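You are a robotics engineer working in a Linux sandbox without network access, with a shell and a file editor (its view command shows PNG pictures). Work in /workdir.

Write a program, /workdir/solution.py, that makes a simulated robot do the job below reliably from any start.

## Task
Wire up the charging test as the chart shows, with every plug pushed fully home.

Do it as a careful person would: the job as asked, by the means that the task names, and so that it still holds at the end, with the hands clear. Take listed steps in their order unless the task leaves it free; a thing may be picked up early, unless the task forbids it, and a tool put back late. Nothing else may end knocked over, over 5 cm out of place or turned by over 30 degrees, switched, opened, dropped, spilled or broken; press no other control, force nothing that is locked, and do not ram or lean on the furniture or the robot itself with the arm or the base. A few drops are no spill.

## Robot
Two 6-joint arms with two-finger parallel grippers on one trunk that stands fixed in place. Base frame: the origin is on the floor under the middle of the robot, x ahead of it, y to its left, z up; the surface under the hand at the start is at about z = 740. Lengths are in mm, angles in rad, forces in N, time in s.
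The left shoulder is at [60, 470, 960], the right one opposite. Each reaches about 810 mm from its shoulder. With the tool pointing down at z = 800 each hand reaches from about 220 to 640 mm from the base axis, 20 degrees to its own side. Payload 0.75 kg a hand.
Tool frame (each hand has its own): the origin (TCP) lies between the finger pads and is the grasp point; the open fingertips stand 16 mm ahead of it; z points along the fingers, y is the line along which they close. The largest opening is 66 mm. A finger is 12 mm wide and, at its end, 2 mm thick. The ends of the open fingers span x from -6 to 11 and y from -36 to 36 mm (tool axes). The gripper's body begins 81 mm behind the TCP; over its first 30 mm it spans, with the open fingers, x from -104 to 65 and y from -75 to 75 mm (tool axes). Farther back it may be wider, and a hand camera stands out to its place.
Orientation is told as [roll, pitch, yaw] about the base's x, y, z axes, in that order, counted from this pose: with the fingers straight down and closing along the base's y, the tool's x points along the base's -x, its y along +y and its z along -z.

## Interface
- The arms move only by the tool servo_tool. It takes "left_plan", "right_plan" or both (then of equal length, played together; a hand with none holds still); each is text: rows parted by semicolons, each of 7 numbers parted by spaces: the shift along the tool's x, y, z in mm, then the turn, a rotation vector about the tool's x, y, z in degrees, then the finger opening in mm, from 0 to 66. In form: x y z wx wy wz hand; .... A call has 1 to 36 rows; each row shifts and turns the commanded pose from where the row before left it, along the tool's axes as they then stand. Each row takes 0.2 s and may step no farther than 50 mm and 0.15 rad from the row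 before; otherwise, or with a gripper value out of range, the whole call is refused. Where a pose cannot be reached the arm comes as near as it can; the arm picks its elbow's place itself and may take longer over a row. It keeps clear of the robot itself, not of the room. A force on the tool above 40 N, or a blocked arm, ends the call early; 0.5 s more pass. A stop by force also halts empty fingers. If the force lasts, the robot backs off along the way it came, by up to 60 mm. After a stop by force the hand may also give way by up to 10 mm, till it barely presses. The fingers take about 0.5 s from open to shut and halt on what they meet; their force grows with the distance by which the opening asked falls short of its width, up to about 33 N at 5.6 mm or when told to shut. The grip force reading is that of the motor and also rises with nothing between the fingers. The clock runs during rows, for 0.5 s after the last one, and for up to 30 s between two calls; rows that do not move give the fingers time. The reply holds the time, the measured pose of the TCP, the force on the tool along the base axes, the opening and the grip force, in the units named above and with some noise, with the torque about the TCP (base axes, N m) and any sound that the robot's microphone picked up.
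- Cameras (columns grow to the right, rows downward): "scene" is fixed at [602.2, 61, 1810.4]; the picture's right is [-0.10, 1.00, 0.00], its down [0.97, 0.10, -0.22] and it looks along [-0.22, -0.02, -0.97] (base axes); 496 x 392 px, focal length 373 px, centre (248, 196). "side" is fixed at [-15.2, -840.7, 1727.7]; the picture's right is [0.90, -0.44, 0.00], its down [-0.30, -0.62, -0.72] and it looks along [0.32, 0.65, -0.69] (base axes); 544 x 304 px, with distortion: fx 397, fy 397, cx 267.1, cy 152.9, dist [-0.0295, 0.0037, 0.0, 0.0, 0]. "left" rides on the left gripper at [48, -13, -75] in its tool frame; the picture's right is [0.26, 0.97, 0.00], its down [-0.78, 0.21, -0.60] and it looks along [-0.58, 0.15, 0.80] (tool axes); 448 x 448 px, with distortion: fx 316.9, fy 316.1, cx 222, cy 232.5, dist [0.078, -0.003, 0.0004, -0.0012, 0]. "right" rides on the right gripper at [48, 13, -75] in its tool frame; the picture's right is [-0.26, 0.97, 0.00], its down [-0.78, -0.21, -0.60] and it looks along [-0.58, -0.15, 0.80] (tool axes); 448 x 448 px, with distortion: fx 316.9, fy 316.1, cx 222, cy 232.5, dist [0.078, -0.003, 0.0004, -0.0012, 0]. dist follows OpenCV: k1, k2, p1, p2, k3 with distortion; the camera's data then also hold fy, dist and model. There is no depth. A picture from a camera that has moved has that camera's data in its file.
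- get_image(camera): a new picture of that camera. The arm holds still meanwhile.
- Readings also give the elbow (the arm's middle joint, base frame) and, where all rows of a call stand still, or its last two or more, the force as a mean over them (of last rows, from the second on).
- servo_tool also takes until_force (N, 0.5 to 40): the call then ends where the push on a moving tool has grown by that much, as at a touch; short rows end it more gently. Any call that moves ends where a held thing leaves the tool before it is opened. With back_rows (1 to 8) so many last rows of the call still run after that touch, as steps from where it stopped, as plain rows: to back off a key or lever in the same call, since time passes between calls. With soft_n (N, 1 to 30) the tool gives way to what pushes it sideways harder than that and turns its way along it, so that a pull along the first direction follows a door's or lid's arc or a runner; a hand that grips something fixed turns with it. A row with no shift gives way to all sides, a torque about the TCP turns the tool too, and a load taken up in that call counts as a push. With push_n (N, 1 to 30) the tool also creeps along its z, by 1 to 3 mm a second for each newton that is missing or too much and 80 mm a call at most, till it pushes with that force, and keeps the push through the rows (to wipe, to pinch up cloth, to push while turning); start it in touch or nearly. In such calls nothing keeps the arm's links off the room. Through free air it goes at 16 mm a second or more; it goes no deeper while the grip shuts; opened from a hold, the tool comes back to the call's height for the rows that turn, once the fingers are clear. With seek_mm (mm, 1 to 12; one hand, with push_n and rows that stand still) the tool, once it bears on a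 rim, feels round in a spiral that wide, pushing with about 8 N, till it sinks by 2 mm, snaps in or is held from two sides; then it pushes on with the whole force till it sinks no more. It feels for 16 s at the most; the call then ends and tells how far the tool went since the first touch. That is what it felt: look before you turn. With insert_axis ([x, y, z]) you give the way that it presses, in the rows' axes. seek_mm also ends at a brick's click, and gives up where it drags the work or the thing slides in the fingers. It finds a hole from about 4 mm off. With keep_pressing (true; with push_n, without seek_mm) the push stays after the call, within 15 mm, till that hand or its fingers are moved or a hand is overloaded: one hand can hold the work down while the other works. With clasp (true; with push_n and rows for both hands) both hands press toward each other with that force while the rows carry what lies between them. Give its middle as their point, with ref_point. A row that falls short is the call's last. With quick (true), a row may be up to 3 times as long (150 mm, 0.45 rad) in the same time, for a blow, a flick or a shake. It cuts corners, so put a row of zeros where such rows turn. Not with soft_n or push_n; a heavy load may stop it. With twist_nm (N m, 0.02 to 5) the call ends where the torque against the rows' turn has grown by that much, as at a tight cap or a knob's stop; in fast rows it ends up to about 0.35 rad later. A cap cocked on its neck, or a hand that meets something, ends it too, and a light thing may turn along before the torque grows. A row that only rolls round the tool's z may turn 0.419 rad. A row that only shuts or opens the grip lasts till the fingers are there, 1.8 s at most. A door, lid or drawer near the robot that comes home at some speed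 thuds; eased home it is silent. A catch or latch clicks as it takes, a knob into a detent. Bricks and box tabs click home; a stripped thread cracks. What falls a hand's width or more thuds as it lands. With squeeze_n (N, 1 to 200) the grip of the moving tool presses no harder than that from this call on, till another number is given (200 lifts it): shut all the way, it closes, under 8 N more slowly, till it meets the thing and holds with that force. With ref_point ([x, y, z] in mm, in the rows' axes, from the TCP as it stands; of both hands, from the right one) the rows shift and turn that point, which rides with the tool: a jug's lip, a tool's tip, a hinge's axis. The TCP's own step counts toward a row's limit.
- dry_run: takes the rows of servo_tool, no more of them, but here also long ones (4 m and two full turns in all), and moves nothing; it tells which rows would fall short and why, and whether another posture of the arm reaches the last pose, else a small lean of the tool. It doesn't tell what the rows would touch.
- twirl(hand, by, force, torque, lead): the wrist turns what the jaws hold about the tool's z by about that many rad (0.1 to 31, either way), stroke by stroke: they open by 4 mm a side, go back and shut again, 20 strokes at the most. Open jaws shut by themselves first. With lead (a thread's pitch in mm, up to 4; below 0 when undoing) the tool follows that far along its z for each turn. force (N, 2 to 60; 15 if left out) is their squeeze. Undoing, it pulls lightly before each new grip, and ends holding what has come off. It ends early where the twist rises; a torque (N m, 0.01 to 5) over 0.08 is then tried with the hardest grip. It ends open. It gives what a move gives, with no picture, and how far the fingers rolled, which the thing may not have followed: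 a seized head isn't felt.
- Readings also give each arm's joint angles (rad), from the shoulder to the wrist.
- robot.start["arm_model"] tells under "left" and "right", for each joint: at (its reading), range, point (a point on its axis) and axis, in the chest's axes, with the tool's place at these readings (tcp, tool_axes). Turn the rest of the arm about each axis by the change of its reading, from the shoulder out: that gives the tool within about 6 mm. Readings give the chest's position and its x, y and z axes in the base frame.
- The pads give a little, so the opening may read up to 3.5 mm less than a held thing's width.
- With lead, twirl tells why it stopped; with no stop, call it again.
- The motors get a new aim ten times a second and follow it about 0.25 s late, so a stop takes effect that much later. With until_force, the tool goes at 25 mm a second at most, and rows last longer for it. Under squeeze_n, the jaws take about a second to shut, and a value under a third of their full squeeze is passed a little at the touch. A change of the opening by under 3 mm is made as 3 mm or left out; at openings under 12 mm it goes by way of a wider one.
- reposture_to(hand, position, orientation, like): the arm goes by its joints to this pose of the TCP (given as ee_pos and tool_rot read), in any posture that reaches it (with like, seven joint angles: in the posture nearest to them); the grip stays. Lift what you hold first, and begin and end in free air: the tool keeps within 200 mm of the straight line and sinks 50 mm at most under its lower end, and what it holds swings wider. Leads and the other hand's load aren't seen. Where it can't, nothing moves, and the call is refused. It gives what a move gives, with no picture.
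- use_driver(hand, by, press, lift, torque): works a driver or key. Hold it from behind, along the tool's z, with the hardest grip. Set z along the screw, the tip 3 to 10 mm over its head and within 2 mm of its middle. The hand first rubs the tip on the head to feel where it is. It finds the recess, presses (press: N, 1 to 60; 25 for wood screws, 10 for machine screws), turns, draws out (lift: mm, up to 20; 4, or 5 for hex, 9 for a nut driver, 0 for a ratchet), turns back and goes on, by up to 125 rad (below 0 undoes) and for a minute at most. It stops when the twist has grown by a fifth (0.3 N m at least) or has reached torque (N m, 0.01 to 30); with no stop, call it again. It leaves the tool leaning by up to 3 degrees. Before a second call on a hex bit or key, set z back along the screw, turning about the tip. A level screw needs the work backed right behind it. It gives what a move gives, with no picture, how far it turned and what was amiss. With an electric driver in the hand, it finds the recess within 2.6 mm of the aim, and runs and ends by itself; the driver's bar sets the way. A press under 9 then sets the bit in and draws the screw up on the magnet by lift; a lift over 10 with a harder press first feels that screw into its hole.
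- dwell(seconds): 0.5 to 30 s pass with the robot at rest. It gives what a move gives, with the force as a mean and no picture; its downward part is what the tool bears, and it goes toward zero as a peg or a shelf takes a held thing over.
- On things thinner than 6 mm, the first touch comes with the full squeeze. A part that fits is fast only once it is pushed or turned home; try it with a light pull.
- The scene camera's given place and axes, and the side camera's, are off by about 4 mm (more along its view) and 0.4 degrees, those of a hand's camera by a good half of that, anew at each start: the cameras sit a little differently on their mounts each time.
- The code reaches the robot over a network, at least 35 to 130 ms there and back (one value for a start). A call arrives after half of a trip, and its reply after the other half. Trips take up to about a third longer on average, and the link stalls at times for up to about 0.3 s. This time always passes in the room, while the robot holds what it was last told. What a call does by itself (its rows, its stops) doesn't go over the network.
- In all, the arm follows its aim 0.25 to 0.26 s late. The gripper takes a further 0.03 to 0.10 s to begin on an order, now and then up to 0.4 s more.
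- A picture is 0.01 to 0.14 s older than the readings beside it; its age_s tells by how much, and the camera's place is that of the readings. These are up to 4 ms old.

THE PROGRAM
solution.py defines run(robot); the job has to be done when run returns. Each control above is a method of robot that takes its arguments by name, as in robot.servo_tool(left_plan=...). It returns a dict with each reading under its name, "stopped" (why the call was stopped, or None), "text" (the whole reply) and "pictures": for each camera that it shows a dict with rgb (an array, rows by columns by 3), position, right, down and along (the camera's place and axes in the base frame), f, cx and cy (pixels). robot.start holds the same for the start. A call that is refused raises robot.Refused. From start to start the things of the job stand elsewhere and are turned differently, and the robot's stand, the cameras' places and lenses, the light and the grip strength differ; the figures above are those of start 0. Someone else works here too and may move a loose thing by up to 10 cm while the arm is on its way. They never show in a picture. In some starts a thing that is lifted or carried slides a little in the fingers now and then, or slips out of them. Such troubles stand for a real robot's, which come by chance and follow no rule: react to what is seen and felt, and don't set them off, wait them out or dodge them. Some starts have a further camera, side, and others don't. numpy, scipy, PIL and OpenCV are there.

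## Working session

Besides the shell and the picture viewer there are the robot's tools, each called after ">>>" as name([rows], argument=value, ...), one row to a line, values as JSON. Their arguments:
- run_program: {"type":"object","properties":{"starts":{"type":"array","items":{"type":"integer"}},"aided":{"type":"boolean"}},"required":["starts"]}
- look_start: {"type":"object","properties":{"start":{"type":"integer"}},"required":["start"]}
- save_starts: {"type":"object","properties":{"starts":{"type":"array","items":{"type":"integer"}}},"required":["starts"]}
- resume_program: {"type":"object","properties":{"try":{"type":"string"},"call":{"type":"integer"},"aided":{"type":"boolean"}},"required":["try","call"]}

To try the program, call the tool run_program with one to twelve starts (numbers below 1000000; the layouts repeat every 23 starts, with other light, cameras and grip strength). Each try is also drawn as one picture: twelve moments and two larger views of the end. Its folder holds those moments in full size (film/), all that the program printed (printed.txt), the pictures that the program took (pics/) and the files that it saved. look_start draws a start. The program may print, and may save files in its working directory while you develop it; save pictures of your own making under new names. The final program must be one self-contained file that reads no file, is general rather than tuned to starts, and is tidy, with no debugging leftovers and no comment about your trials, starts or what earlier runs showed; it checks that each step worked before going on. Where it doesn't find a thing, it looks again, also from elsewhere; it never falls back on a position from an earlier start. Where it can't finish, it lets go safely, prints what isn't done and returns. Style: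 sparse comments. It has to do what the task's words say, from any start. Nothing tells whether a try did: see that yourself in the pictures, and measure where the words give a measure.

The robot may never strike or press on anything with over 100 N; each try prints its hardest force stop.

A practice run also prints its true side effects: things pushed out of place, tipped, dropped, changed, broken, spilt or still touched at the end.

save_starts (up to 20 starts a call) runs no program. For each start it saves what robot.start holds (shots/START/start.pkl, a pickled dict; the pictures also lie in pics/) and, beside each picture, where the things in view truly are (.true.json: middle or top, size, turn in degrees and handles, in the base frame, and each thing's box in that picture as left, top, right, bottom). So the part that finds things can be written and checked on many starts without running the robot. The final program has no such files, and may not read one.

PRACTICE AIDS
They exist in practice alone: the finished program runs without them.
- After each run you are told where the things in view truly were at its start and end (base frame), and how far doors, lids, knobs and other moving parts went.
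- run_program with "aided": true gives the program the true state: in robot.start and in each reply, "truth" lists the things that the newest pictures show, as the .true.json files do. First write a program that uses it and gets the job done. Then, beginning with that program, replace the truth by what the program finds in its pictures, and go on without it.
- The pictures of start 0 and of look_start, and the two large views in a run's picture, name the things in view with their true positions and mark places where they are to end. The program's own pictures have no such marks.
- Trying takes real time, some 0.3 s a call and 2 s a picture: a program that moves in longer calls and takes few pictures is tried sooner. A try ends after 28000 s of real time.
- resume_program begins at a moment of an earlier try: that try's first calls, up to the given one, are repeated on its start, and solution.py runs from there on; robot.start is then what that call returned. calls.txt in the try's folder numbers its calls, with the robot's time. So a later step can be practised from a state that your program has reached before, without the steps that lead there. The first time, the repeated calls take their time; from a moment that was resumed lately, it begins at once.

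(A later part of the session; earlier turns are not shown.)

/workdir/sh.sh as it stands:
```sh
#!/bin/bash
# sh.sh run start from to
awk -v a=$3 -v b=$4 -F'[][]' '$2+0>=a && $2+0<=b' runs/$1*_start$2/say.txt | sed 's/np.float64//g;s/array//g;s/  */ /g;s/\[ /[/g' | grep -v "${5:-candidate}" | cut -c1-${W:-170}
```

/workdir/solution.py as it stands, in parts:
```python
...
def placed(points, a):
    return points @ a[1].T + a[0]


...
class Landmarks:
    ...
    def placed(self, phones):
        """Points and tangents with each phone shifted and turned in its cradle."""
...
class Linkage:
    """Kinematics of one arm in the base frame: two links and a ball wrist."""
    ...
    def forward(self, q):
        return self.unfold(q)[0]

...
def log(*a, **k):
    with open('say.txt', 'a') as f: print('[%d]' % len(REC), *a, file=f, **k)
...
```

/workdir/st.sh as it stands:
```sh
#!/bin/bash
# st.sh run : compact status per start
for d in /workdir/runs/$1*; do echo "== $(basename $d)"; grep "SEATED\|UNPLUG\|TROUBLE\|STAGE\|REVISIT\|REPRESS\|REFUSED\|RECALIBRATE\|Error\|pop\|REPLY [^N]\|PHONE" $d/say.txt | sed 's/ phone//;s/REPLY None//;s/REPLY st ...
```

```bash
cd /workdir && cp -r src src_031 && ./st.sh 031; W=220 ./sh.sh 031 59 380 700 "candidate\|absorb\|lined\|gap\|option\|stations\|press\|touch\|hand" | head -60
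```

```text
== 031_start13
[13] RECALIBRATE right [86] +HUB IN [120] +SUPPLY OUT [164] +YELLOW [198] +METER OUT [226] TROUBLE the fingers did not come down around the plug [277] +HUB 3 [286] STAGE [354] +METER IN [387] TROUBLE the fingers did not come down around the plug [433] +RED [475] +HUB 2 [503] TROUBLE the fingers did not come down around the plug [532] TROUBLE the fingers did not come down around the plug [565] TROUBLE the fingers did not come down around the plug [615] +HUB 1 [621] STAGE [707] +GREEN 
taps 13
== 031_start20
[66] +HUB IN [102] +SUPPLY OUT [147] +METER OUT [180] +YELLOW [230] +METER IN [271] +HUB 3 [313] +GREEN [345] +HUB 1 [391] +HUB 2 [426] +RED 
taps 11
== 031_start23
[13] PHONE 3 [67] +HUB IN [115] +SUPPLY OUT [163] +METER OUT [204] +YELLOW [252] +HUB 3 [290] +METER IN [337] +HUB 1 [373] +GREEN [425] +RED [459] +HUB 2 
taps 12
== 031_start26
[69] +HUB IN [120] +SUPPLY OUT [176] +METER OUT [209] +YELLOW [252] +HUB 3 [296] +METER IN [342] +HUB 1 [377] +GREEN [425] +HUB 2 [464] +RED 
taps 13
== 031_start31
[13] PHONE 3 [67] PHONE 3 [67] +METER OUT [103] +YELLOW [149] STOP [150] STOP [153] TROUBLE the plug is not in HUB IN [201] +SUPPLY OUT [317] STOP [318] STOP [367] TROUBLE the plug does not go in [420] +HUB IN [476] +HUB 3 [514] +METER IN [527] PHONE 1 [540] STOP [542] TROUBLE the fingers did not shut on the plug alone [589] +HUB 1 [627] +GREEN [645] REFUSED 2 [682] +RED [688] REFUSED 2 [716] +HUB 2 
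taps 24
== 031_start34
[67] +HUB IN [107] +SUPPLY OUT [132] STOP [163] +METER OUT [195] +YELLOW [228]  ['heard: pop, pop'] [228] TROUBLE another plug was pulled out [252] REVISIT HUB IN [255] TROUBLE the plug is not in HUB IN [274] REVISIT SUPPLY OUT [277] TROUBLE the plug is not in SUPPLY OUT [334] STOP [345] STOP [359] +HUB 3 [396] +METER IN [443] +HUB 1 [489] +GREEN [545] +RED [578] +HUB 2 [597] STAGE [645] TROUBLE the fingers did not shut on the plug alone [674] TROUBLE the fingers did not shut on the plug alone [708] TROUBLE the fingers did not shut on the plug alone [737] TROUBLE the fingers did not shut on the plug alone [785] +HUB IN [793] TROUBLE no plug was found that can be taken 
taps 17
== 031_start42
[65] +HUB IN [97] +SUPPLY OUT [152] +HUB 3 [197] +METER IN [252] +YELLOW [289] +METER OUT [335] +HUB 1 [371] +GREEN [419] +RED [425] STAGE [484] +HUB 2 
taps 13
== 031_start59
[61] +HUB IN [96] +SUPPLY OUT [140] +YELLOW [172] +METER OUT [198] TROUBLE the fingers did not come down around the plug [251] +HUB 3 [263] STAGE [274] TROUBLE the plug cannot be made out in the fingers [325] +METER IN [352] TROUBLE the fingers did not come down around the plug [370] TROUBLE the plug does not lie where it was seen [401] TROUBLE the fingers did not come down around the plug [477] +HUB 1 [524] +GREEN [552] TROUBLE the fingers did not come down around the plug [579] TROUBLE the fingers did not come down around the plug [602] STAGE [605] TROUBLE the plug does not lie where it was seen 
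taps 11
[389] lead (([-49., 292.]), -4, 0.62) (([-42., 399.]), -4, 0.61) cost 20 margin 55
[389] lead (([-125., 262.]), 1, 0.87) (([-122., 157.]), 2, 0.83) cost 9 margin 66
[389] plan [(2.4, 261, 'HUB 1'), (3.1, 291, 'HUB 1'), (5.1, 261, 'HUB 2'), (5.3, 291, 'HUB 2')]
[389] ===== GREEN phone [-19.37 163.06 35.8 ] 0.0 cost 5.0 (([-103.4 , 240.05, 4.5 ]), 31) [([-75. , 261.62, 355. ]), ([-45.41, 263.05, 355. ]), ([-50.37, 163.06, 40. ])]
[389] pick left narrow [-121.88 157.08 3.71] 2 (40, 0, -2, 7, 0) mess 0.0 cost 0.0 out [0. 0. 0.] [1.33 0.32 1.98 -0.87 0.89 1.93]
[392] above 1.00 True [0.68 0.46 -0.18 0. -0.11 -1.18]
[401] TROUBLE the fingers did not come down around the plug
[419] lead (([-43., 397.]), -4, 0.93) (([-49., 293.]), -2, 0.92) cost 11 margin 64
[419] lead (([-126., 262.]), 2, 0.8) (([-122., 157.]), 1, 0.76) cost 52 margin 23
[419] plan [(3.0, 261, 'HUB 1'), (3.7, 397, 'HUB 1'), (5.1, 261, 'HUB 2'), (5.3, 397, 'HUB 2')]
[419] ===== HUB 1 [-21. 80. 36.] 0.0 cost 5.5 (([-105. , 28.5, 4. ]), -31) [([-80.48, 269.18, 355. ]), ([-52.48, -13.92, 355. ]), ([-52., 80., 40.])]
[419] pick left wide [-43.16 397.41 4.12] -4 (40, 0, -2, 7, 0) mess 0.0 cost 0.0 out [0. 0. 0.] [0.58 -0.15 2.64 1.68 -0.36 -1.26]
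[423] above 1.00 True [2.73 0.37 0.49 0.92 -0.27 0.22]
[431] at miss 1.3 share 0.83 [-1.14 0.17 0.3 -0.11 -0.02 -0.53] [0.1 -0.95 0.79 -0.05 -0.09 -0.12] [-2.2 -1. 7.4]
[432] width 15.8 17.0
[445] tap aim [0. 0.42 0.4 ]
[455] tap aim [0.61 1.48 0.77]
[459] rock 0.06 [1.55 -1.3 0.34] [-25.7 11.2 3.1] [3.97 -0.29 -0.25]
[460] rock 0.12 [1.71 -1.12 0.5 ] [-26.4 10.5 4.6] [7.3 -0.42 -0.22]
[461] rock -0.06 [1.79 -2.28 -0.99] [-16.2 -6. -4.2] [-2.66 -0.02 -0.38]
[462] rock -0.12 [1.81 -2.96 -1.3 ] [-19.7 -2.3 0.8] [-6.07 -0.08 -0.29]
[470] tap aim [0.39 2.36 1.57]
[473] REPLY None ['heard: snap']
[477] SEATED HUB 1
[486] lead ('HUB 1', 0, 1.0) (([-111., -6.]), -27, 0.84) cost -27 margin 102
[486] lead (([-126., 262.]), 1, 0.8) (([-122., 158.]), 1, 0.78) cost 19 margin 56
[486] ===== GREEN phone [-19.4 163.16 35.8 ] 0.0 cost 7.1 None [([-111.16, -6.2 , 150. ]), ([-50.4 , 163.16, 150. ])]
[486] pick left narrow [-111.16 -6.2 3.79] -27 (40, 0, 1, 7, 0) mess 0.0 cost 1.1 out [0. 0. 0.] [1.3 0.56 1.56 -0.79 0.67 1.37]
[489] above 1.00 True [1.46 -0.17 -0.46 2.02 -0.95 0.87]
[496] at miss 1.1 share 0.95 [-0.69 0.77 0.31 -0.43 0.06 -0.23] [-0.43 -0.79 0.63 -0.15 0.03 -0.18] [-1.2 5.7 3.5]
[497] width 11.8 13.0
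[507] tap aim [0. 0.46 0.4 ]
[517] tap aim [0.67 1.35 0.11]
[520] REPLY None ['heard: snap']
[524] SEATED GREEN phone
[541] lead (([-126., 261.]), 1, 0.8) (([-122., 157.]), 0, 0.61) cost 23 margin 52
[541] plan [(0.7, 261, 'HUB 2')]
[541] ===== HUB 2 [-21. 40. 36.] 0.0 cost 5.4 (([-105., 14., 4.]), -42) [([-80.48, 133.24, 355. ]), ([-52.48, -23.92, 355. ]), ([-52., 40., 40.])]
[541] pick left wide [-126.15 261.45 4.37] 1 (40, 0, -2, 7, 0) mess 0.0 cost 0.3 out [0. 0. 0.] [1.26 0.06 2.38 -1. 0.76 2.04]
[544] above 1.00 True [1.71 0.12 -0.65 0.52 0.48 0.29]
[552] TROUBLE the fingers did not come down around the plug
[567] lead (([-126., 262.]), 0, 0.84) (([-122., 157.]), 0, 0.62) cost 49 margin 26
[567] plan [(1.3, 261, 'HUB 2')]
[567] ===== HUB 2 [-21. 40. 36.] 0.0 cost 9.2 (([-105., 14., 4.]), -42) [([-89. , 157.16, 377.5 ]), ([-61. , 0. , 377.5]), ([-52., 40., 40.])]
[567] pick left wide [-125.71 261.72 4.2 ] 0 (40, 0, 4, 7, 0) mess 0.0 cost 1.1 out [0. 0. 0.] [1.23 0.06 2.38 -1.02 0.74 2.02]
[570] above 1.00 True [1.33 -0.62 -0.47 -1.51 0.65 -0.01]
[579] TROUBLE the fingers did not come down around the plug
[602] lead (([-126., 262.]), 2, 0.85) (([-122., 157.]), 0, 0.66) cost 18 margin 57
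[602] plan [(1.9, 261, 'HUB 2')]
[602] STAGE HUB 2 [-100. 330. 4.21] 0.6 cost 10.6 (([-144.83, 206.03, 4. ]), -22) [([-80.48, 180.78, 355. ]), ([-84.8 , 209.28, 355. ]), ([-100., 330., 40.])]
[602] pick left wide [-125.88 261.73 4.21] 2 (40, 1, -2, 7, 0) mess 0.0 cost 1.2 out [0. 0. 0.] [0.54 0.58 1.51 0.41 1.62 -2.68]
[605] above 0.00 True [0.46 0.62 -0.24 -1.58 -0.65 0.43]
[605] TROUBLE the plug does not lie where it was seen
```

```bash
cd /workdir && cat > q28.py <<'EOF'
import pickle,sys,numpy as np
import solution as S
np.set_printoptions(linewidth=200,precision=2,suppress=True)
run,a,b=sys.argv[1].split(':')
L=pickle.load(open('runs/%s/log.pkl'%run,'rb'))
lk={h:S.Linkage(L[0]['arm_model'][h],np.array(L[0]['chest position'])) for h in S.HANDS}
for i in range(int(a),int(b)+1):
    r=L[i]
    if r['tool'] not in('servo_tool','reposture_to'): print(i,r['tool']); continue
    h=r['args'].get('hand') or ('left' if 'left_plan' in r['args'] else 'right')
    aim,q,_=r['aim'][h]
    P=lk[h].forward(aim)
    body=S.placed(S.BODY,lk[h].forward(q))
    print(i,r['tool'][:5],h[0],'aim',P[0].round(1),'at',np.array(r[h+'_ee_pos']),'dq',(aim-q).round(3),'q',q,'F',r[h+'_contact_force'],'bodyx %.0f z %.0f'%(body[:,0].min(),body[:,2].min()), [l for l in r['text'].split('\n') if not l.startswith(('left','right','chest','clock','taken','stops so'))] or '')
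EOF
python3 q28.py 031_start59:542:553; python3 q28.py 031_start59:393:401
```

```text
542 servo r aim [ 296.5 -396.4  962.3] at [ 295.7 -397.5  960.8] dq [-0.   -0.01  0.01  0.01 -0.01 -0.01] q [ 0.3  -0.32  2.24 -0.01  1.2   0.29] F [3.5, 0.3, 0.8] bodyx 228 z 1041 
543 servo l aim [263.9 214.9 783.3] at [264.6 215.4 813.6] dq [ 0.01  0.11 -0.   -0.14 -0.03  0.18] q [ 1.26  0.24  2.41 -1.2   0.67  2.32] F [1.9, -1.8, 2.8] bodyx 144 z 839 
544 get_image
545 servo l aim [287.6 212.6 764.4] at [283.8 214.8 793.8] dq [-0.01  0.12 -0.02 -0.15 -0.01  0.19] q [ 1.19  0.33  2.38 -1.32  0.63  2.4 ] F [-2.3, 2.4, 2.4] bodyx 163 z 819 
546 servo l aim [287.5 212.6 764.2] at [284.  214.2 793.2] dq [-0.01  0.11 -0.02 -0.14 -0.01  0.18] q [ 1.19  0.33  2.38 -1.32  0.63  2.41] F [-1.6, 3.8, 2.4] bodyx 163 z 818 
547 servo l aim [287.5 212.6 764.2] at [284.1 214.1 793.3] dq [-0.01  0.11 -0.02 -0.14 -0.01  0.18] q [ 1.19  0.33  2.38 -1.32  0.63  2.41] F [-2.7, 2.5, 2.9] bodyx 163 z 818 
548 servo l aim [296.  213.2 756.8] at [293. 215. 786.] dq [-0.    0.11 -0.02 -0.13 -0.01  0.17] q [ 1.16  0.36  2.37 -1.38  0.61  2.44] F [-2.4, 2.4, 3.5] bodyx 172 z 811 
549 servo l aim [295.8 213.1 756.8] at [293.1 214.8 785.8] dq [-0.    0.11 -0.02 -0.13 -0.01  0.17] q [ 1.16  0.36  2.37 -1.38  0.61  2.44] F [-1.8, 2.0, 2.5] bodyx 172 z 811 
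550 servo l aim [295.8 213.  756.8] at [293.2 214.8 785.8] dq [-0.    0.11 -0.02 -0.13 -0.01  0.17] q [ 1.16  0.36  2.37 -1.38  0.61  2.44] F [-1.3, 2.2, 2.7] bodyx 172 z 811 
551 servo l aim [293.5 211.1 754.3] at [294.8 212.2 784.8] dq [ 0.01  0.11 -0.02 -0.12 -0.01  0.16] q [ 1.16  0.37  2.36 -1.41  0.61  2.47] F [0.3, -0.2, 3.2] bodyx 173 z 808 
552 servo l aim [293.5 211.2 753.6] at [294.5 212.2 783.5] dq [ 0.    0.11 -0.02 -0.12 -0.01  0.15] q [ 1.16  0.38  2.36 -1.41  0.61  2.47] F [0.4, -0.6, 2.1] bodyx 173 z 807 
553 servo l aim [332.1 101.3 985. ] at [ 332.9  104.8 1008.9] dq [ 0.01 -0.01  0.09  0.   -0.1   0.  ] q [ 0.93  0.59  0.9   0.01  1.95 -0.17] F [-6.5, 8.8, -2.6] bodyx 253 z 1052 
393 servo l aim [273.1 131.1 728.3] at [264.2 135.8 801.5] dq [-0.01  0.23 -0.04 -0.23 -0.1   0.3 ] q [ 1.29  0.41  2.09 -0.91  0.72  1.95] F [-0.7, 3.4, 1.5] bodyx 146 z 831 
394 servo l aim [273.1 131.1 728.3] at [263.6 137.7 801.8] dq [-0.01  0.23 -0.05 -0.23 -0.1   0.3 ] q [ 1.29  0.41  2.1  -0.91  0.72  1.95] F [-0.5, 3.7, 1.3] bodyx 146 z 831 
395 servo l aim [273.1 131.1 728.3] at [263.2 138.  801.7] dq [-0.01  0.23 -0.05 -0.24 -0.1   0.3 ] q [ 1.29  0.41  2.1  -0.9   0.72  1.95] F [-1.5, 4.9, 2.1] bodyx 146 z 831 
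396 servo l aim [280.5 131.6 720.8] at [268.  139.3 797.8] dq [-0.02  0.25 -0.07 -0.26 -0.09  0.33] q [ 1.27  0.41  2.1  -0.91  0.7   1.93] F [-1.4, 4.1, 2.6] bodyx 150 z 828 
397 servo l aim [281.  132.3 721.1] at [268.2 141.6 798.8] dq [-0.02  0.25 -0.07 -0.26 -0.1   0.33] q [ 1.27  0.41  2.1  -0.91  0.71  1.93] F [-1.2, 3.0, 2.9] bodyx 151 z 828 
398 servo l aim [280.5 131.6 720.8] at [267.7 139.3 798.2] dq [-0.02  0.25 -0.06 -0.27 -0.1   0.34] q [ 1.27  0.41  2.1  -0.9   0.7   1.92] F [-1.1, 3.8, 1.9] bodyx 151 z 829 
399 servo l aim [280.9 132.6 718.7] at [260.7 149.1 812.2] dq [-0.02  0.32 -0.1  -0.34 -0.11  0.43] q [ 1.27  0.35  2.13 -0.84  0.72  1.84] F [-0.7, 4.0, 2.6] bodyx 143 z 844 
400 servo l aim [280.9 132.6 718.7] at [267.1 140.9 799.9] dq [-0.02  0.27 -0.07 -0.27 -0.09  0.34] q [ 1.27  0.4   2.11 -0.91  0.7   1.92] F [-1.3, 1.4, 2.4] bodyx 149 z 830 
401 servo l aim [280.9 132.7 718. ] at [266.1 145.  799.2] dq [-0.02  0.27 -0.08 -0.29 -0.1   0.35] q [ 1.27  0.4   2.11 -0.89  0.71  1.91] F [-0.6, 3.9, 2.8] bodyx 149 z 829 
```

```bash
cd /workdir && ls && wc -l src/*.py && cat mk.sh st.sh sh.sh && cat src/a_base.py src/b_view.py
```

```text
cal1.py
cal2.py
cal3.py
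cal4.py
dim.pkl
e1.py
e2.py
e3.py
ed.py
exp
fits.pkl
lay.py
lib0.py
mk.sh
mont.py
moves.pkl
off.py
pics
pv.py
q1.py
q10.py
q11.py
q12.py
q13.py
q14.py
q15.py
q2.py
q20.py
q21.py
q22.py
q23.py
q24.py
q25.py
q26.py
q27.py
q28.py
q3.py
q4.py
q5.py
q6.py
q7.py
q8.py
q9.py
rep.py
runs
sh.sh
shots
solution.py
src
src_015
src_016
src_017
src_018
src_027
src_031
src_old
st.py
st.sh
start0
sv.py
t1.py
t2.py
t3.py
t4.py
taps.py
tools.py
v
vis0.py
zoom.py
   225 src/a_base.py
   212 src/b_view.py
   458 src/c_arm.py
   368 src/d_find.py
    41 src/dbg.py
   342 src/e_hand.py
   441 src/f_job.py
    16 src/x_res.py
    49 src/y1.py
    46 src/y2.py
    78 src/y3.py
    37 src/y4.py
  2313 total
#!/bin/bash
cd /workdir; cat $(for f in "$@"; do echo src/$f*.py; done) src/dbg.py > solution.py; python3 -c "import solution"
#!/bin/bash
# st.sh run : compact status per start
for d in /workdir/runs/$1*; do echo "== $(basename $d)"; grep "SEATED\|UNPLUG\|TROUBLE\|STAGE\|REVISIT\|REPRESS\|REFUSED\|RECALIBRATE\|Error\|pop\|REPLY [^N]\|PHONE" $d/say.txt | sed 's/ phone//;s/REPLY None//;s/REPLY stopped.*/STOP/;s/\(REFUSED .\).*/\1/;s/\(STAGE\).*/\1/;s/\(PHONE .\).*/\1/;s/SEATED /+/' | tr '\n' ' '; echo; echo "taps $(grep -c 'tap aim' $d/say.txt)"; done
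#!/bin/bash
# sh.sh run start from to
awk -v a=$3 -v b=$4 -F'[][]' '$2+0>=a && $2+0<=b' runs/$1*_start$2/say.txt | sed 's/np.float64//g;s/array//g;s/  */ /g;s/\[ /[/g' | grep -v "${5:-candidate}" | cut -c1-${W:-170}
"""Wires up the charging test with two soft arms, guided by the hand cameras.

Lengths are in mm. Poses are (position, rotation matrix) in the bench frame: the origin lies on the
bench top under the front faces of the devices, x points into the sockets, y to the left, z up.
"""
import collections
import functools
import itertools
import math

import cv2
import numpy as np
from scipy.spatial.transform import Rotation

HANDS = ("left", "right")
EX, EY, EZ = np.eye(3)
TOOL_DOWN = np.diag([-1.0, 1.0, -1.0])


class Trouble(Exception):
    """A step did not work and may be tried again."""


# ---------------------------------------------------------------- geometry

def rod(v):
    return cv2.Rodrigues(np.array(v, float))[0]


def unrod(R):
    return Rotation.from_matrix(R).as_rotvec()


def norm(v):
    return np.linalg.norm(v, axis=-1)


def unit(v):
    return v / np.maximum(norm(v), 1e-9)[..., None]


def wrap(a):
    return (a + math.pi) % (2 * math.pi) - math.pi


def turn(yaw):
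    return rod(EZ * yaw)


def heading(R):
    return math.atan2(R[1, 0], R[0, 0])


def nearest_rotation(M):
    u, _, v = np.linalg.svd(np.array(M, float))
    return u @ v


def chain(a, b):
    return a[0] + a[1] @ b[0], a[1] @ b[1]


def inverse(a):
    return -a[1].T @ a[0], a[1].T


def shifted(a, d):
    return a[0] + d, a[1]


def at_height(a, z):
    return np.r_[a[0][:2], z], a[1]


def backed(a, distance):
    return a[0] - a[1][:, 2] * distance, a[1]


def placed(points, a):
    return points @ a[1].T + a[0]


def nudged(a, d):
    return a[0] + d[:3], rod(d[3:]) @ a[1]


def gap(a, b):
    """The shift and turn that take pose b to pose a."""
    return np.r_[a[0] - b[0], unrod(a[1] @ b[1].T)]


def lean(tilt, yaw=0.0):
    """Tool orientation with the fingers leaning forward by tilt degrees."""
    return turn(yaw) @ rod(-EY * math.radians(tilt)) @ TOOL_DOWN


def spread(mm, deg):
    return np.r_[np.broadcast_to(mm, 3), np.radians(np.broadcast_to(deg, 3))]


def pairs(*v):
    return np.array(v, float).reshape(-1, 2)


def oval(a, b, ra, rb, n=12, first=0, last=360):
    t = np.radians(np.linspace(first, last, n, endpoint=abs(last - first) < 360))
    return np.c_[a + ra * np.cos(t), b + rb * np.sin(t)]


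def oblong(a, b, ra, rb):
    return pairs(a - ra, b - rb, a + ra, b - rb, a + ra, b + rb, a - ra, b + rb)


# ---------------------------------------------------------------- the equipment

SOCKET_Z, BENCH_EDGE = 36.0, 430.0
PHONES = {"red": 255.0, "green": 163.0, "yellow": -318.0}
# name: plug that fits, y, number of the phone (0 for the screwed-down boxes)
SOCKETS = {
    "HUB 1": ("wide", 80.0, 0), "HUB 2": ("wide", 40.0, 0), "HUB 3": ("wide", 0.05, 0),
    "HUB IN": ("round", -39.9, 0), "SUPPLY OUT": ("round", -119.85, 0),
    "METER IN": ("narrow", -197.8, 0), "METER OUT": ("wide", -237.85, 0),
    "RED phone": ("narrow", 255.0, 1), "GREEN phone": ("narrow", 163.0, 2), "YELLOW phone": ("narrow", -318.0, 3),
}
# the first socket of a link takes the end that is on the left while the lead lies untwisted
CHART = [("HUB 1", "GREEN phone"), ("HUB 2", "RED phone"), ("HUB 3", "METER IN"),
         ("METER OUT", "YELLOW phone"), ("HUB IN", "SUPPLY OUT")]
LINKS = {socket: link for link in CHART for socket in link}
# kind: half sizes of the body, radii of its long and end edges, length of the metal nose
PLUGS = {"wide": (np.array([15.0, 8.5, 4.5]), (2.3, 0.6), 9.0),
         "narrow": (np.array([13.5, 6.5, 4.0]), (2.0, 0.5), 7.0),
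         "round": (np.array([15.0, 5.5, 5.5]), (3.6, 1.2), 10.0)}
# depth, y, half width, height
BOXES = [(84, 20, 82, 50), (120, -120, 37, 60), (84, -218, 42, 50)] + [(155, y, 38, 41) for y in PHONES.values()]
SOLIDS = np.array([[[1.0, y - w, -1], [d, y + w, h - 0.8]] for d, y, w, h in BOXES])
# silhouette of a finger in the tool frame; y counts from its gripping face
FINGER = np.array([[14.77, 15.97, -16.5], [8.24, 2.06, 15.67], [8.24, -0.03, 15.67],
                   [-1.44, -0.15, 15.42], [-13.55, 3.25, -17.96]])
PINCH = np.array([3.4, 0.0, 15.55])

DARK = -np.ones(3) / 3
HUE = {"red": np.array([1, -0.5, -0.5]), "green": np.array([-0.6, 1, -0.4]),
       "yellow": np.array([0.6, 0.4, -1]), "blue": np.array([-0.8, -0.2, 1])}
# advance and outlines of the printed characters, 141 units high
GLYPHS = {
    "1": (114, [pairs(13, 0, 108, 0, 108, 21, 76, 21, 76, 141, 49, 141, 14, 118, 14, 96, 48, 117, 48, 21, 13, 21)]),
    "2": (114, [pairs(7, 0, 106, 0, 106, 23, 40, 23, 49, 35, 90, 71, 103, 96, 100, 123, 82, 140, 56, 143, 27, 136,
                      8, 103, 37, 101, 43, 116, 57, 121, 71, 116, 75, 102, 69, 87, 23, 43, 7, 20)]),
    "3": (114, [pairs(5, 38, 20, 8, 56, -2, 93, 8, 107, 39, 98, 61, 73, 72, 95, 84, 103, 106, 90, 133, 56, 143,
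                      22, 133, 7, 104, 35, 102, 41, 116, 55, 121, 70, 116, 74, 102, 68, 88, 41, 83, 41, 60,
                      71, 55, 78, 41, 72, 25, 56, 20, 41, 26, 33, 41)]),
    "I": (57, [pairs(14, 0, 43, 0, 43, 141, 14, 141)]),
    "N": (148, [pairs(14, 0, 40, 0, 39, 107, 100, 0, 134, 0, 134, 141, 108, 141, 109, 33, 47, 141, 14, 141)]),
    "O": (159, [oval(80, 70.5, 72.5, 74, 14), oval(80, 70.5, 42, 50.5)[::-1]]),
    "U": (148, [np.r_[oval(74, 54, 62, 57, 7, 180, 360), pairs(135, 141, 106, 141),
                      oval(74, 54, 32, 33, 5, 360, 180), pairs(42, 141, 12, 141)]]),
    "T": (125, [pairs(48, 0, 77, 0, 77, 118, 123, 118, 123, 141, 2, 141, 2, 118, 48, 118)]),
}


def word(text, middle, base, height, width):
    at, out = -sum(GLYPHS[c][0] for c in text) / 2, []
    for c in text:
        out += [(g + [at, 0]) * [width / 141, height / 141] + [middle, base] for g in GLYPHS[c][1]]
        at += GLYPHS[c][0]
    return out


class Landmarks:
    """Points along the printed and coloured edges of the devices, with the colour step across each."""

    def __init__(self):
        self.rows = []
        light = np.array([0.7, 0.3, 0])
        mouths = {"wide": (6.75, 2.94), "narrow": (4.59, 1.6)}
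        for kind, y, part in SOCKETS.values():
            z = SOCKET_Z - (0.2 if part else 0)
            mouth = oval(-y, z, 3.37, 3.37) if kind == "round" else oblong(-y, z, *mouths[kind])
            self.front([mouth], DARK, part, x=0.25 if part else 0, weight=2)
        for name in ("1", "2", "3", "IN"):
            y = SOCKETS["HUB " + name][1]
            self.front(word(name, -y - 0.21, 12.4, 11.62, 11.8), DARK)
            self.top(word(name, -y - 0.3, 6.64, 15.41, 15.61), 50, DARK)
        self.front(word("OUT", 119.7, 12.7, 11.04, 10.92), DARK)
        self.top(word("OUT", 119.83, 8.91, 11.08, 10.83), 60.05, DARK)
        self.top([oblong(119.83, 58.65, 25.28, 15.63)], 60.05, -DARK)
        self.top([oblong(217.81, 41.74, 28.39, 11.34)], 50.05, -DARK)
        self.front(word("IN", 197.78, 12.3, 11.79, 11.79) + word("OUT", 237.73, 12.67, 11.07, 10.9), light)
        self.top(word("IN", 197.77, 6.13, 16.27, 15.78) + word("OUT", 237.85, 8.58, 11.66, 10.87), 50.05, light)
        self.front([pairs(179, 0, 204, 0), pairs(232, 0, 257, 0)], HUE["blue"], weight=0.5)
        for part, (colour, y) in enumerate(PHONES.items(), 1):
            self.front([pairs(-y - 36, 0, -y + 36, 0)], DARK, x=2.92, weight=0.5)
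            self.front([pairs(-y - 26, 29.62, -y + 26, 29.62)], HUE[colour], part, x=0.25, weight=0.5)
            self.top([oblong(-y, 73.71, 30.72, 64.85)], 42.88, -HUE[colour], part, weight=0.5)
            self.top([oblong(-y, 44.32, 22.23, 13.5)], 43.1, -DARK, part)
        rows = np.array(self.rows)
        self.point, self.tangent, self.facing, self.step = np.split(rows[:, :12], 4, axis=1)
        self.part, self.weight = rows[:, 12].astype(int), rows[:, 13]

    def front(self, shapes, step, part=0, x=0.0, weight=1.0):
        for g in shapes:
            self.add(np.c_[np.full(len(g), x), -g[:, 0], g[:, 1]], [*-EX, *step, part, weight])

    def top(self, shapes, z, step, part=0, weight=1.0):
        for g in shapes:
            self.add(np.c_[g[:, 1], -g[:, 0], np.full(len(g), z)], [*EZ, *step, part, weight])

    def add(self, corners, tail):
        for a, b in zip(corners, corners[1:] if len(corners) == 2 else np.roll(corners, -1, 0)):
            length = norm(b - a)
            count = int(min(max(2, round(length / 1.6) - 1), length ** 0.62 + 1))
            for u in np.linspace(1 / length, 1 - 1 / length, count) if length > 2.6 else [0.5]:
                self.rows.append([*(a + u * (b - a)), *((b - a) / length), *tail])

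    def placed(self, phones):
        """Points and tangents with each phone shifted and turned in its cradle."""
        point, tangent = self.point.copy(), self.tangent.copy()
        for part, (y, (dx, dy, yaw)) in enumerate(zip(PHONES.values(), phones), 1):
            i, R = self.part == part, turn(yaw)
            point[i] = (point[i] - EY * y) @ R.T + [dx, y + dy, 0]
            tangent[i] = tangent[i] @ R.T
        return point, tangent


MARKS = Landmarks()


# ---------------------------------------------------------------- pictures

class View:
    """One picture with the pose of its camera (axes: right, down, along)."""

    def __init__(self, picture):
        self.rgb = np.ascontiguousarray(picture["rgb"])
        self.soft = cv2.GaussianBlur(self.rgb.astype(np.float32), (0, 0), 0.7)
        self.focal = np.array([picture["f"], picture.get("fy", picture["f"])])
        self.centre = np.array([picture["cx"], picture["cy"]]) - 0.5
        self.dist = np.array(picture.get("dist", np.zeros(5)), float)
        axes = np.array([picture["right"], picture["down"], picture["along"]]).T
        self.pose = np.array(picture["position"], float), nearest_rotation(axes)
        self.size = np.array(self.rgb.shape[1::-1])
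        self.free = np.ones(self.rgb.shape[:2], np.uint8)

    def pixels(self, local):
        depth = np.maximum(local[..., 2], 1e-3)
        x, y = local[..., 0] / depth, local[..., 1] / depth
        k1, k2, p1, p2 = self.dist[:4]
        r = np.minimum(x * x + y * y, 2.5)
        k = 1 + k1 * r + k2 * r * r
        bent = [x * k + 2 * p1 * x * y + p2 * (r + 2 * x * x), y * k + p1 * (r + 2 * y * y) + 2 * p2 * x * y]
        return np.clip(np.stack(bent, -1) * self.focal + self.centre, -1e4, 1e4)

    def project(self, points):
        return self.pixels((points - self.pose[0]) @ self.pose[1])

    def slopes(self, points):
        """Pixels per mm that each point moves: points by picture axes by space axes."""
        here = self.project(points)
        return np.stack([(self.project(points + 0.05 * a) - here) / 0.05 for a in np.eye(3)], -1)

    def shows(self, uv):
        ok = (uv > 3).all(-1) & (uv < self.size - 4).all(-1)
        i = np.where(ok[..., None], uv, 0).round().astype(int)
        return ok & (self.free[i[..., 1], i[..., 0]] > 0)

    def sample(self, uv, image):
        uv = uv.astype(np.float32)
        return cv2.remap(image, uv[..., 0], uv[..., 1], cv2.INTER_LINEAR, borderMode=cv2.BORDER_REPLICATE)

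    def edges(self, points, tangents):
        uv = self.project(points)
        return uv, unit(self.project(points + 0.2 * tangents) - uv)[:, ::-1] * [1, -1]

    def cover(self, points, margin):
        """Marks the part of the picture behind a convex solid as unusable."""
        hull = cv2.convexHull(self.project(points).round().astype(np.int32))
        cv2.fillConvexPoly(self.free, hull, 0)
        cv2.polylines(self.free, [hull], True, 0, 2 * margin + 1)

    def seek(self, uv, normals, steps, reach, image=None):
        """Offset along each normal to the best matching edge, and a weight from that edge's contrast."""
        along = np.arange(-reach - 1, reach + 1.01, 0.5)
        grid = uv[:, None] + normals[:, None] * along[None, :, None]
        side = (normals[:, ::-1] * [1, -1])[:, None]
        values = sum(self.sample(grid + side * a, self.soft if image is None else image) for a in (-0.8, 0, 0.8)) / 3
        rise = np.einsum("nkc,nc->nk", values[:, 2:] - values[:, :-2], steps)
        rise /= 25 + values.max((1, 2))[:, None]
        along, mid = along[2:-2], rise[:, 1:-1]
        peak = (mid >= rise[:, 2:]) & (mid > rise[:, :-2])
        score = np.where(peak, np.minimum(mid, 0.12 + 0.2 * mid) * np.exp(-0.5 * (along / (0.7 * reach + 0.5)) ** 2), -1)
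        i, row = score.argmax(1), np.arange(len(uv))
        a, b, c = rise[row, i], rise[row, i + 1], rise[row, i + 2]
        offset = along[i] + 0.25 * np.clip((a - c) / np.minimum(a - 2 * b + c, -1e-6), -1, 1)
        return offset, np.where(score.max(1) > 0, np.clip((b - 0.02) / 0.06, 0, 1), 0)

    def gradients(self, image=None):
        image = cv2.GaussianBlur(self.soft if image is None else image, (0, 0), 1.0)
        level = 8 * (cv2.dilate(image.max(2), np.ones((7, 7))) + 25)[..., None]
        gx, gy = cv2.Sobel(image, -1, 1, 0) / level, cv2.Sobel(image, -1, 0, 1) / level
        gain = self.free / (0.03 + np.sqrt((gx * gx + gy * gy).max(2)))
        return cv2.GaussianBlur(np.concatenate([gx, gy], 2) * gain[..., None], (0, 0), 0.8)

    def slide(self, uv, normals, steps, reach, rolls=(0,), zooms=(1,), image=None):
        """The edge points after the shift, roll and zoom that match the picture best."""
        pad, middle, stride = reach + 60, uv.mean(0), 2 if reach > 12 else 1
        field = np.pad(self.gradients(image), ((pad, pad), (pad, pad), (0, 0)))
        some = np.linspace(0, len(uv) - 1, min(len(uv), 300)).astype(int)
        weights = np.c_[normals[:, :1] * steps, normals[:, 1:] * steps][some].astype(np.float32)
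        best = (-np.inf, uv)
        for roll, zoom in itertools.product(rolls, zooms):
            moved = (uv - middle) @ turn(roll)[:2, :2].T * zoom + middle
            cells = np.clip(moved[some].round().astype(int), -50, self.size + 50) + pad
            total = sum(field[y - reach:y + reach + 1:stride, x - reach:x + reach + 1:stride] @ w
                        for (x, y), w in zip(cells, weights))
            at = np.unravel_index(total.argmax(), total.shape)
            if total[at] > best[0]:
                best = total[at], moved + np.array(at[::-1]) * stride - reach
        return best[1]


def hidden(points, eye, solids=SOLIDS):
    ray = eye - points
    ray = np.where(np.abs(ray) < 1e-6, 1e-6, ray)[:, None]
    a, b = (solids[None, :, 0] - points[:, None]) / ray, (solids[None, :, 1] - points[:, None]) / ray
    enter, leave = np.minimum(a, b).max(2), np.maximum(a, b).min(2)
    return ((enter < leave) & (enter > 0) & (enter < 1)).any(1)


def within(points, solids, margin):
    points = points[:, None]
    return ((points > solids[:, 0] - margin) & (points < solids[:, 1] + margin)).all(2).any(1)


def robust(weights, errors, reach):
    return weights / (1 + (errors / (0.25 * reach)) ** 2) ** 1.5


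def fit_pose(view, outline, pose, doubt, reaches, image=None, noise=0.7):
    """Moves a rigid thing till its outline lies on the picture's edges.

    outline(pose) gives points, tangents and colour steps; doubt is the covariance of the given pose.
    Returns the pose, its covariance and the share of the outline that was found.
    """
    first, prior = pose, np.linalg.inv(doubt)
    for reach in reaches:
        points, tangents, steps = outline(pose)
        uv, normals = view.edges(points, tangents)
        ok = view.shows(uv)
        if ok.sum() < 6:
            return first, doubt, 0.0
        offset, weight = view.seek(uv[ok], normals[ok], steps[ok], reach, image)
        pull = np.einsum("nk,nkj->nj", normals[ok], view.slopes(points[ok]))
        J, error = np.c_[pull, np.cross(points[ok] - pose[0], pull)], offset
        for _ in range(4):
            w = robust(weight, error, reach + 1) / noise ** 2
            H = J.T @ (J * w[:, None]) + prior
            d = np.linalg.solve(H, J.T @ (w * offset) - prior @ gap(pose, first))
            error = offset - J @ d
        pose = nudged(pose, d)
    return pose, np.linalg.inv(H), float(((np.abs(error) < 1.0) & (weight > 0.2)).mean())


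def finger_outline(width):
    points, tangents = [], []
    for side in (1, -1):
        corners = (FINGER + EY * width / 2) * [1, side, 1]
        for a, b, count in ((0, 1, 14), (2, 3, 8), (3, 4, 14)):
            points += [corners[a] + u * (corners[b] - corners[a]) for u in np.linspace(0.15, 0.85, count)]
            tangents += [unit(corners[b] - corners[a]) * side] * count
    return np.array(points), np.array(tangents)


def finger_solids(width):
    whole = np.r_[FINGER[1:4], [[19.5, 26, -40], [-22, 5.5, -42], [-22, 26, -42], [22, 5, -40]]]
    return [(whole + EY * width / 2) * [1, side, 1] for side in (1, -1)]


def find_mount(view, mount, width):
    """The hand camera's pose in the tool frame, from where it sees the fingers."""
    points, tangents = finger_outline(width)
    steps = np.tile(DARK, (len(points), 1))
    view.pose = mount
    uv, normals = view.edges(points, tangents)
    goal = view.slide(uv, normals, steps, 40, zooms=np.arange(0.88, 1.13, 0.015))
    shift = np.zeros(3)
    for _ in range(3):
        error = goal - view.project(points + shift)
        shift += np.linalg.lstsq(view.slopes(points + shift).reshape(-1, 3), error.ravel(), rcond=None)[0]
    pose, _, share = fit_pose(view, lambda p: ((points - PINCH) @ p[1].T + p[0], tangents @ p[1].T, steps),
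                              (PINCH + shift, np.eye(3)), np.diag(spread(3, 0.25) ** 2), (5, 3, 2, 2))
    return chain(shifted(inverse(pose), PINCH), mount), share


def orange(image):
    return np.minimum(image[..., 0] - image[..., 1], 1.3 * (image[..., 1] - image[..., 2]))


def plug_corners(kind, pose, grow=0.0):
    signs = np.array(list(itertools.product((-1, 1), repeat=3)))
    return (signs * (PLUGS[kind][0] + grow)) @ pose[1].T + pose[0]


def plug_outline(view, kind, pose):
    """Points along the silhouette of a plug's body, with tangents such that the normals point inward."""
    half, radii, _ = PLUGS[kind]
    eye, points, tangents = (view.pose[0] - pose[0]) @ pose[1], [], []
    for axis, sa, sb in itertools.product(range(3), (-1, 1), (-1, 1)):
        a, b, t, radius = (axis + 1) % 3, (axis + 2) % 3, np.eye(3)[axis], radii[axis > 0]
        core, span = half - radius, half[axis] - (radii[0] if axis else 1.5)
        if (sa * eye[a] > core[a]) != (sb * eye[b] > core[b]):
            p = core * (sa * np.eye(3)[a] + sb * np.eye(3)[b])
            t = t * np.sign(np.cross(p - eye, t) @ p)
            for u in np.linspace(-span, span, (16, 14, 4)[axis]):
                points.append(p + radius * unit(np.cross(p - eye, t)) + u * t)
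                tangents.append(t)
    points, tangents = np.array(points), np.array(tangents)
    stub = np.array([[[-half[0] - 8, -3.6, -3.6], [-half[0] - 0.1, 3.6, 3.6]], [[-half[0] - 30, -3, -5], [-half[0] - 8, 3, 2]]])
    ok = ~hidden(points, eye, stub)
    return points[ok] @ pose[1].T + pose[0], tangents[ok] @ pose[1].T


def fit_plug(view, kind, pose, doubt, reaches, search=0):
    image = -view.soft.mean(2, keepdims=True) if kind == "round" else np.clip(orange(view.soft), 0, None)[..., None]
    image = np.dstack([image, view.soft.max(2), view.soft.max(2)])

    def outline(pose):
        points, tangents = plug_outline(view, kind, pose)
        return points, tangents, np.tile(EX, (len(points), 1))

    if search:
        points, tangents, steps = outline(pose)
        uv, normals = view.edges(points, tangents)
        goal = view.slide(uv, normals, steps, search, rolls=np.radians([-12, -6, 0, 6, 12]), image=image)
        J = view.slopes(points)
        J = np.concatenate([J, np.cross((points - pose[0])[:, None], J)], 2).reshape(-1, 6)
        pose = nudged(pose, np.linalg.solve(J.T @ J / 10 + np.linalg.inv(doubt), J.T @ (goal - uv).ravel() / 10))
    return fit_pose(view, outline, pose, doubt, reaches, image)
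```

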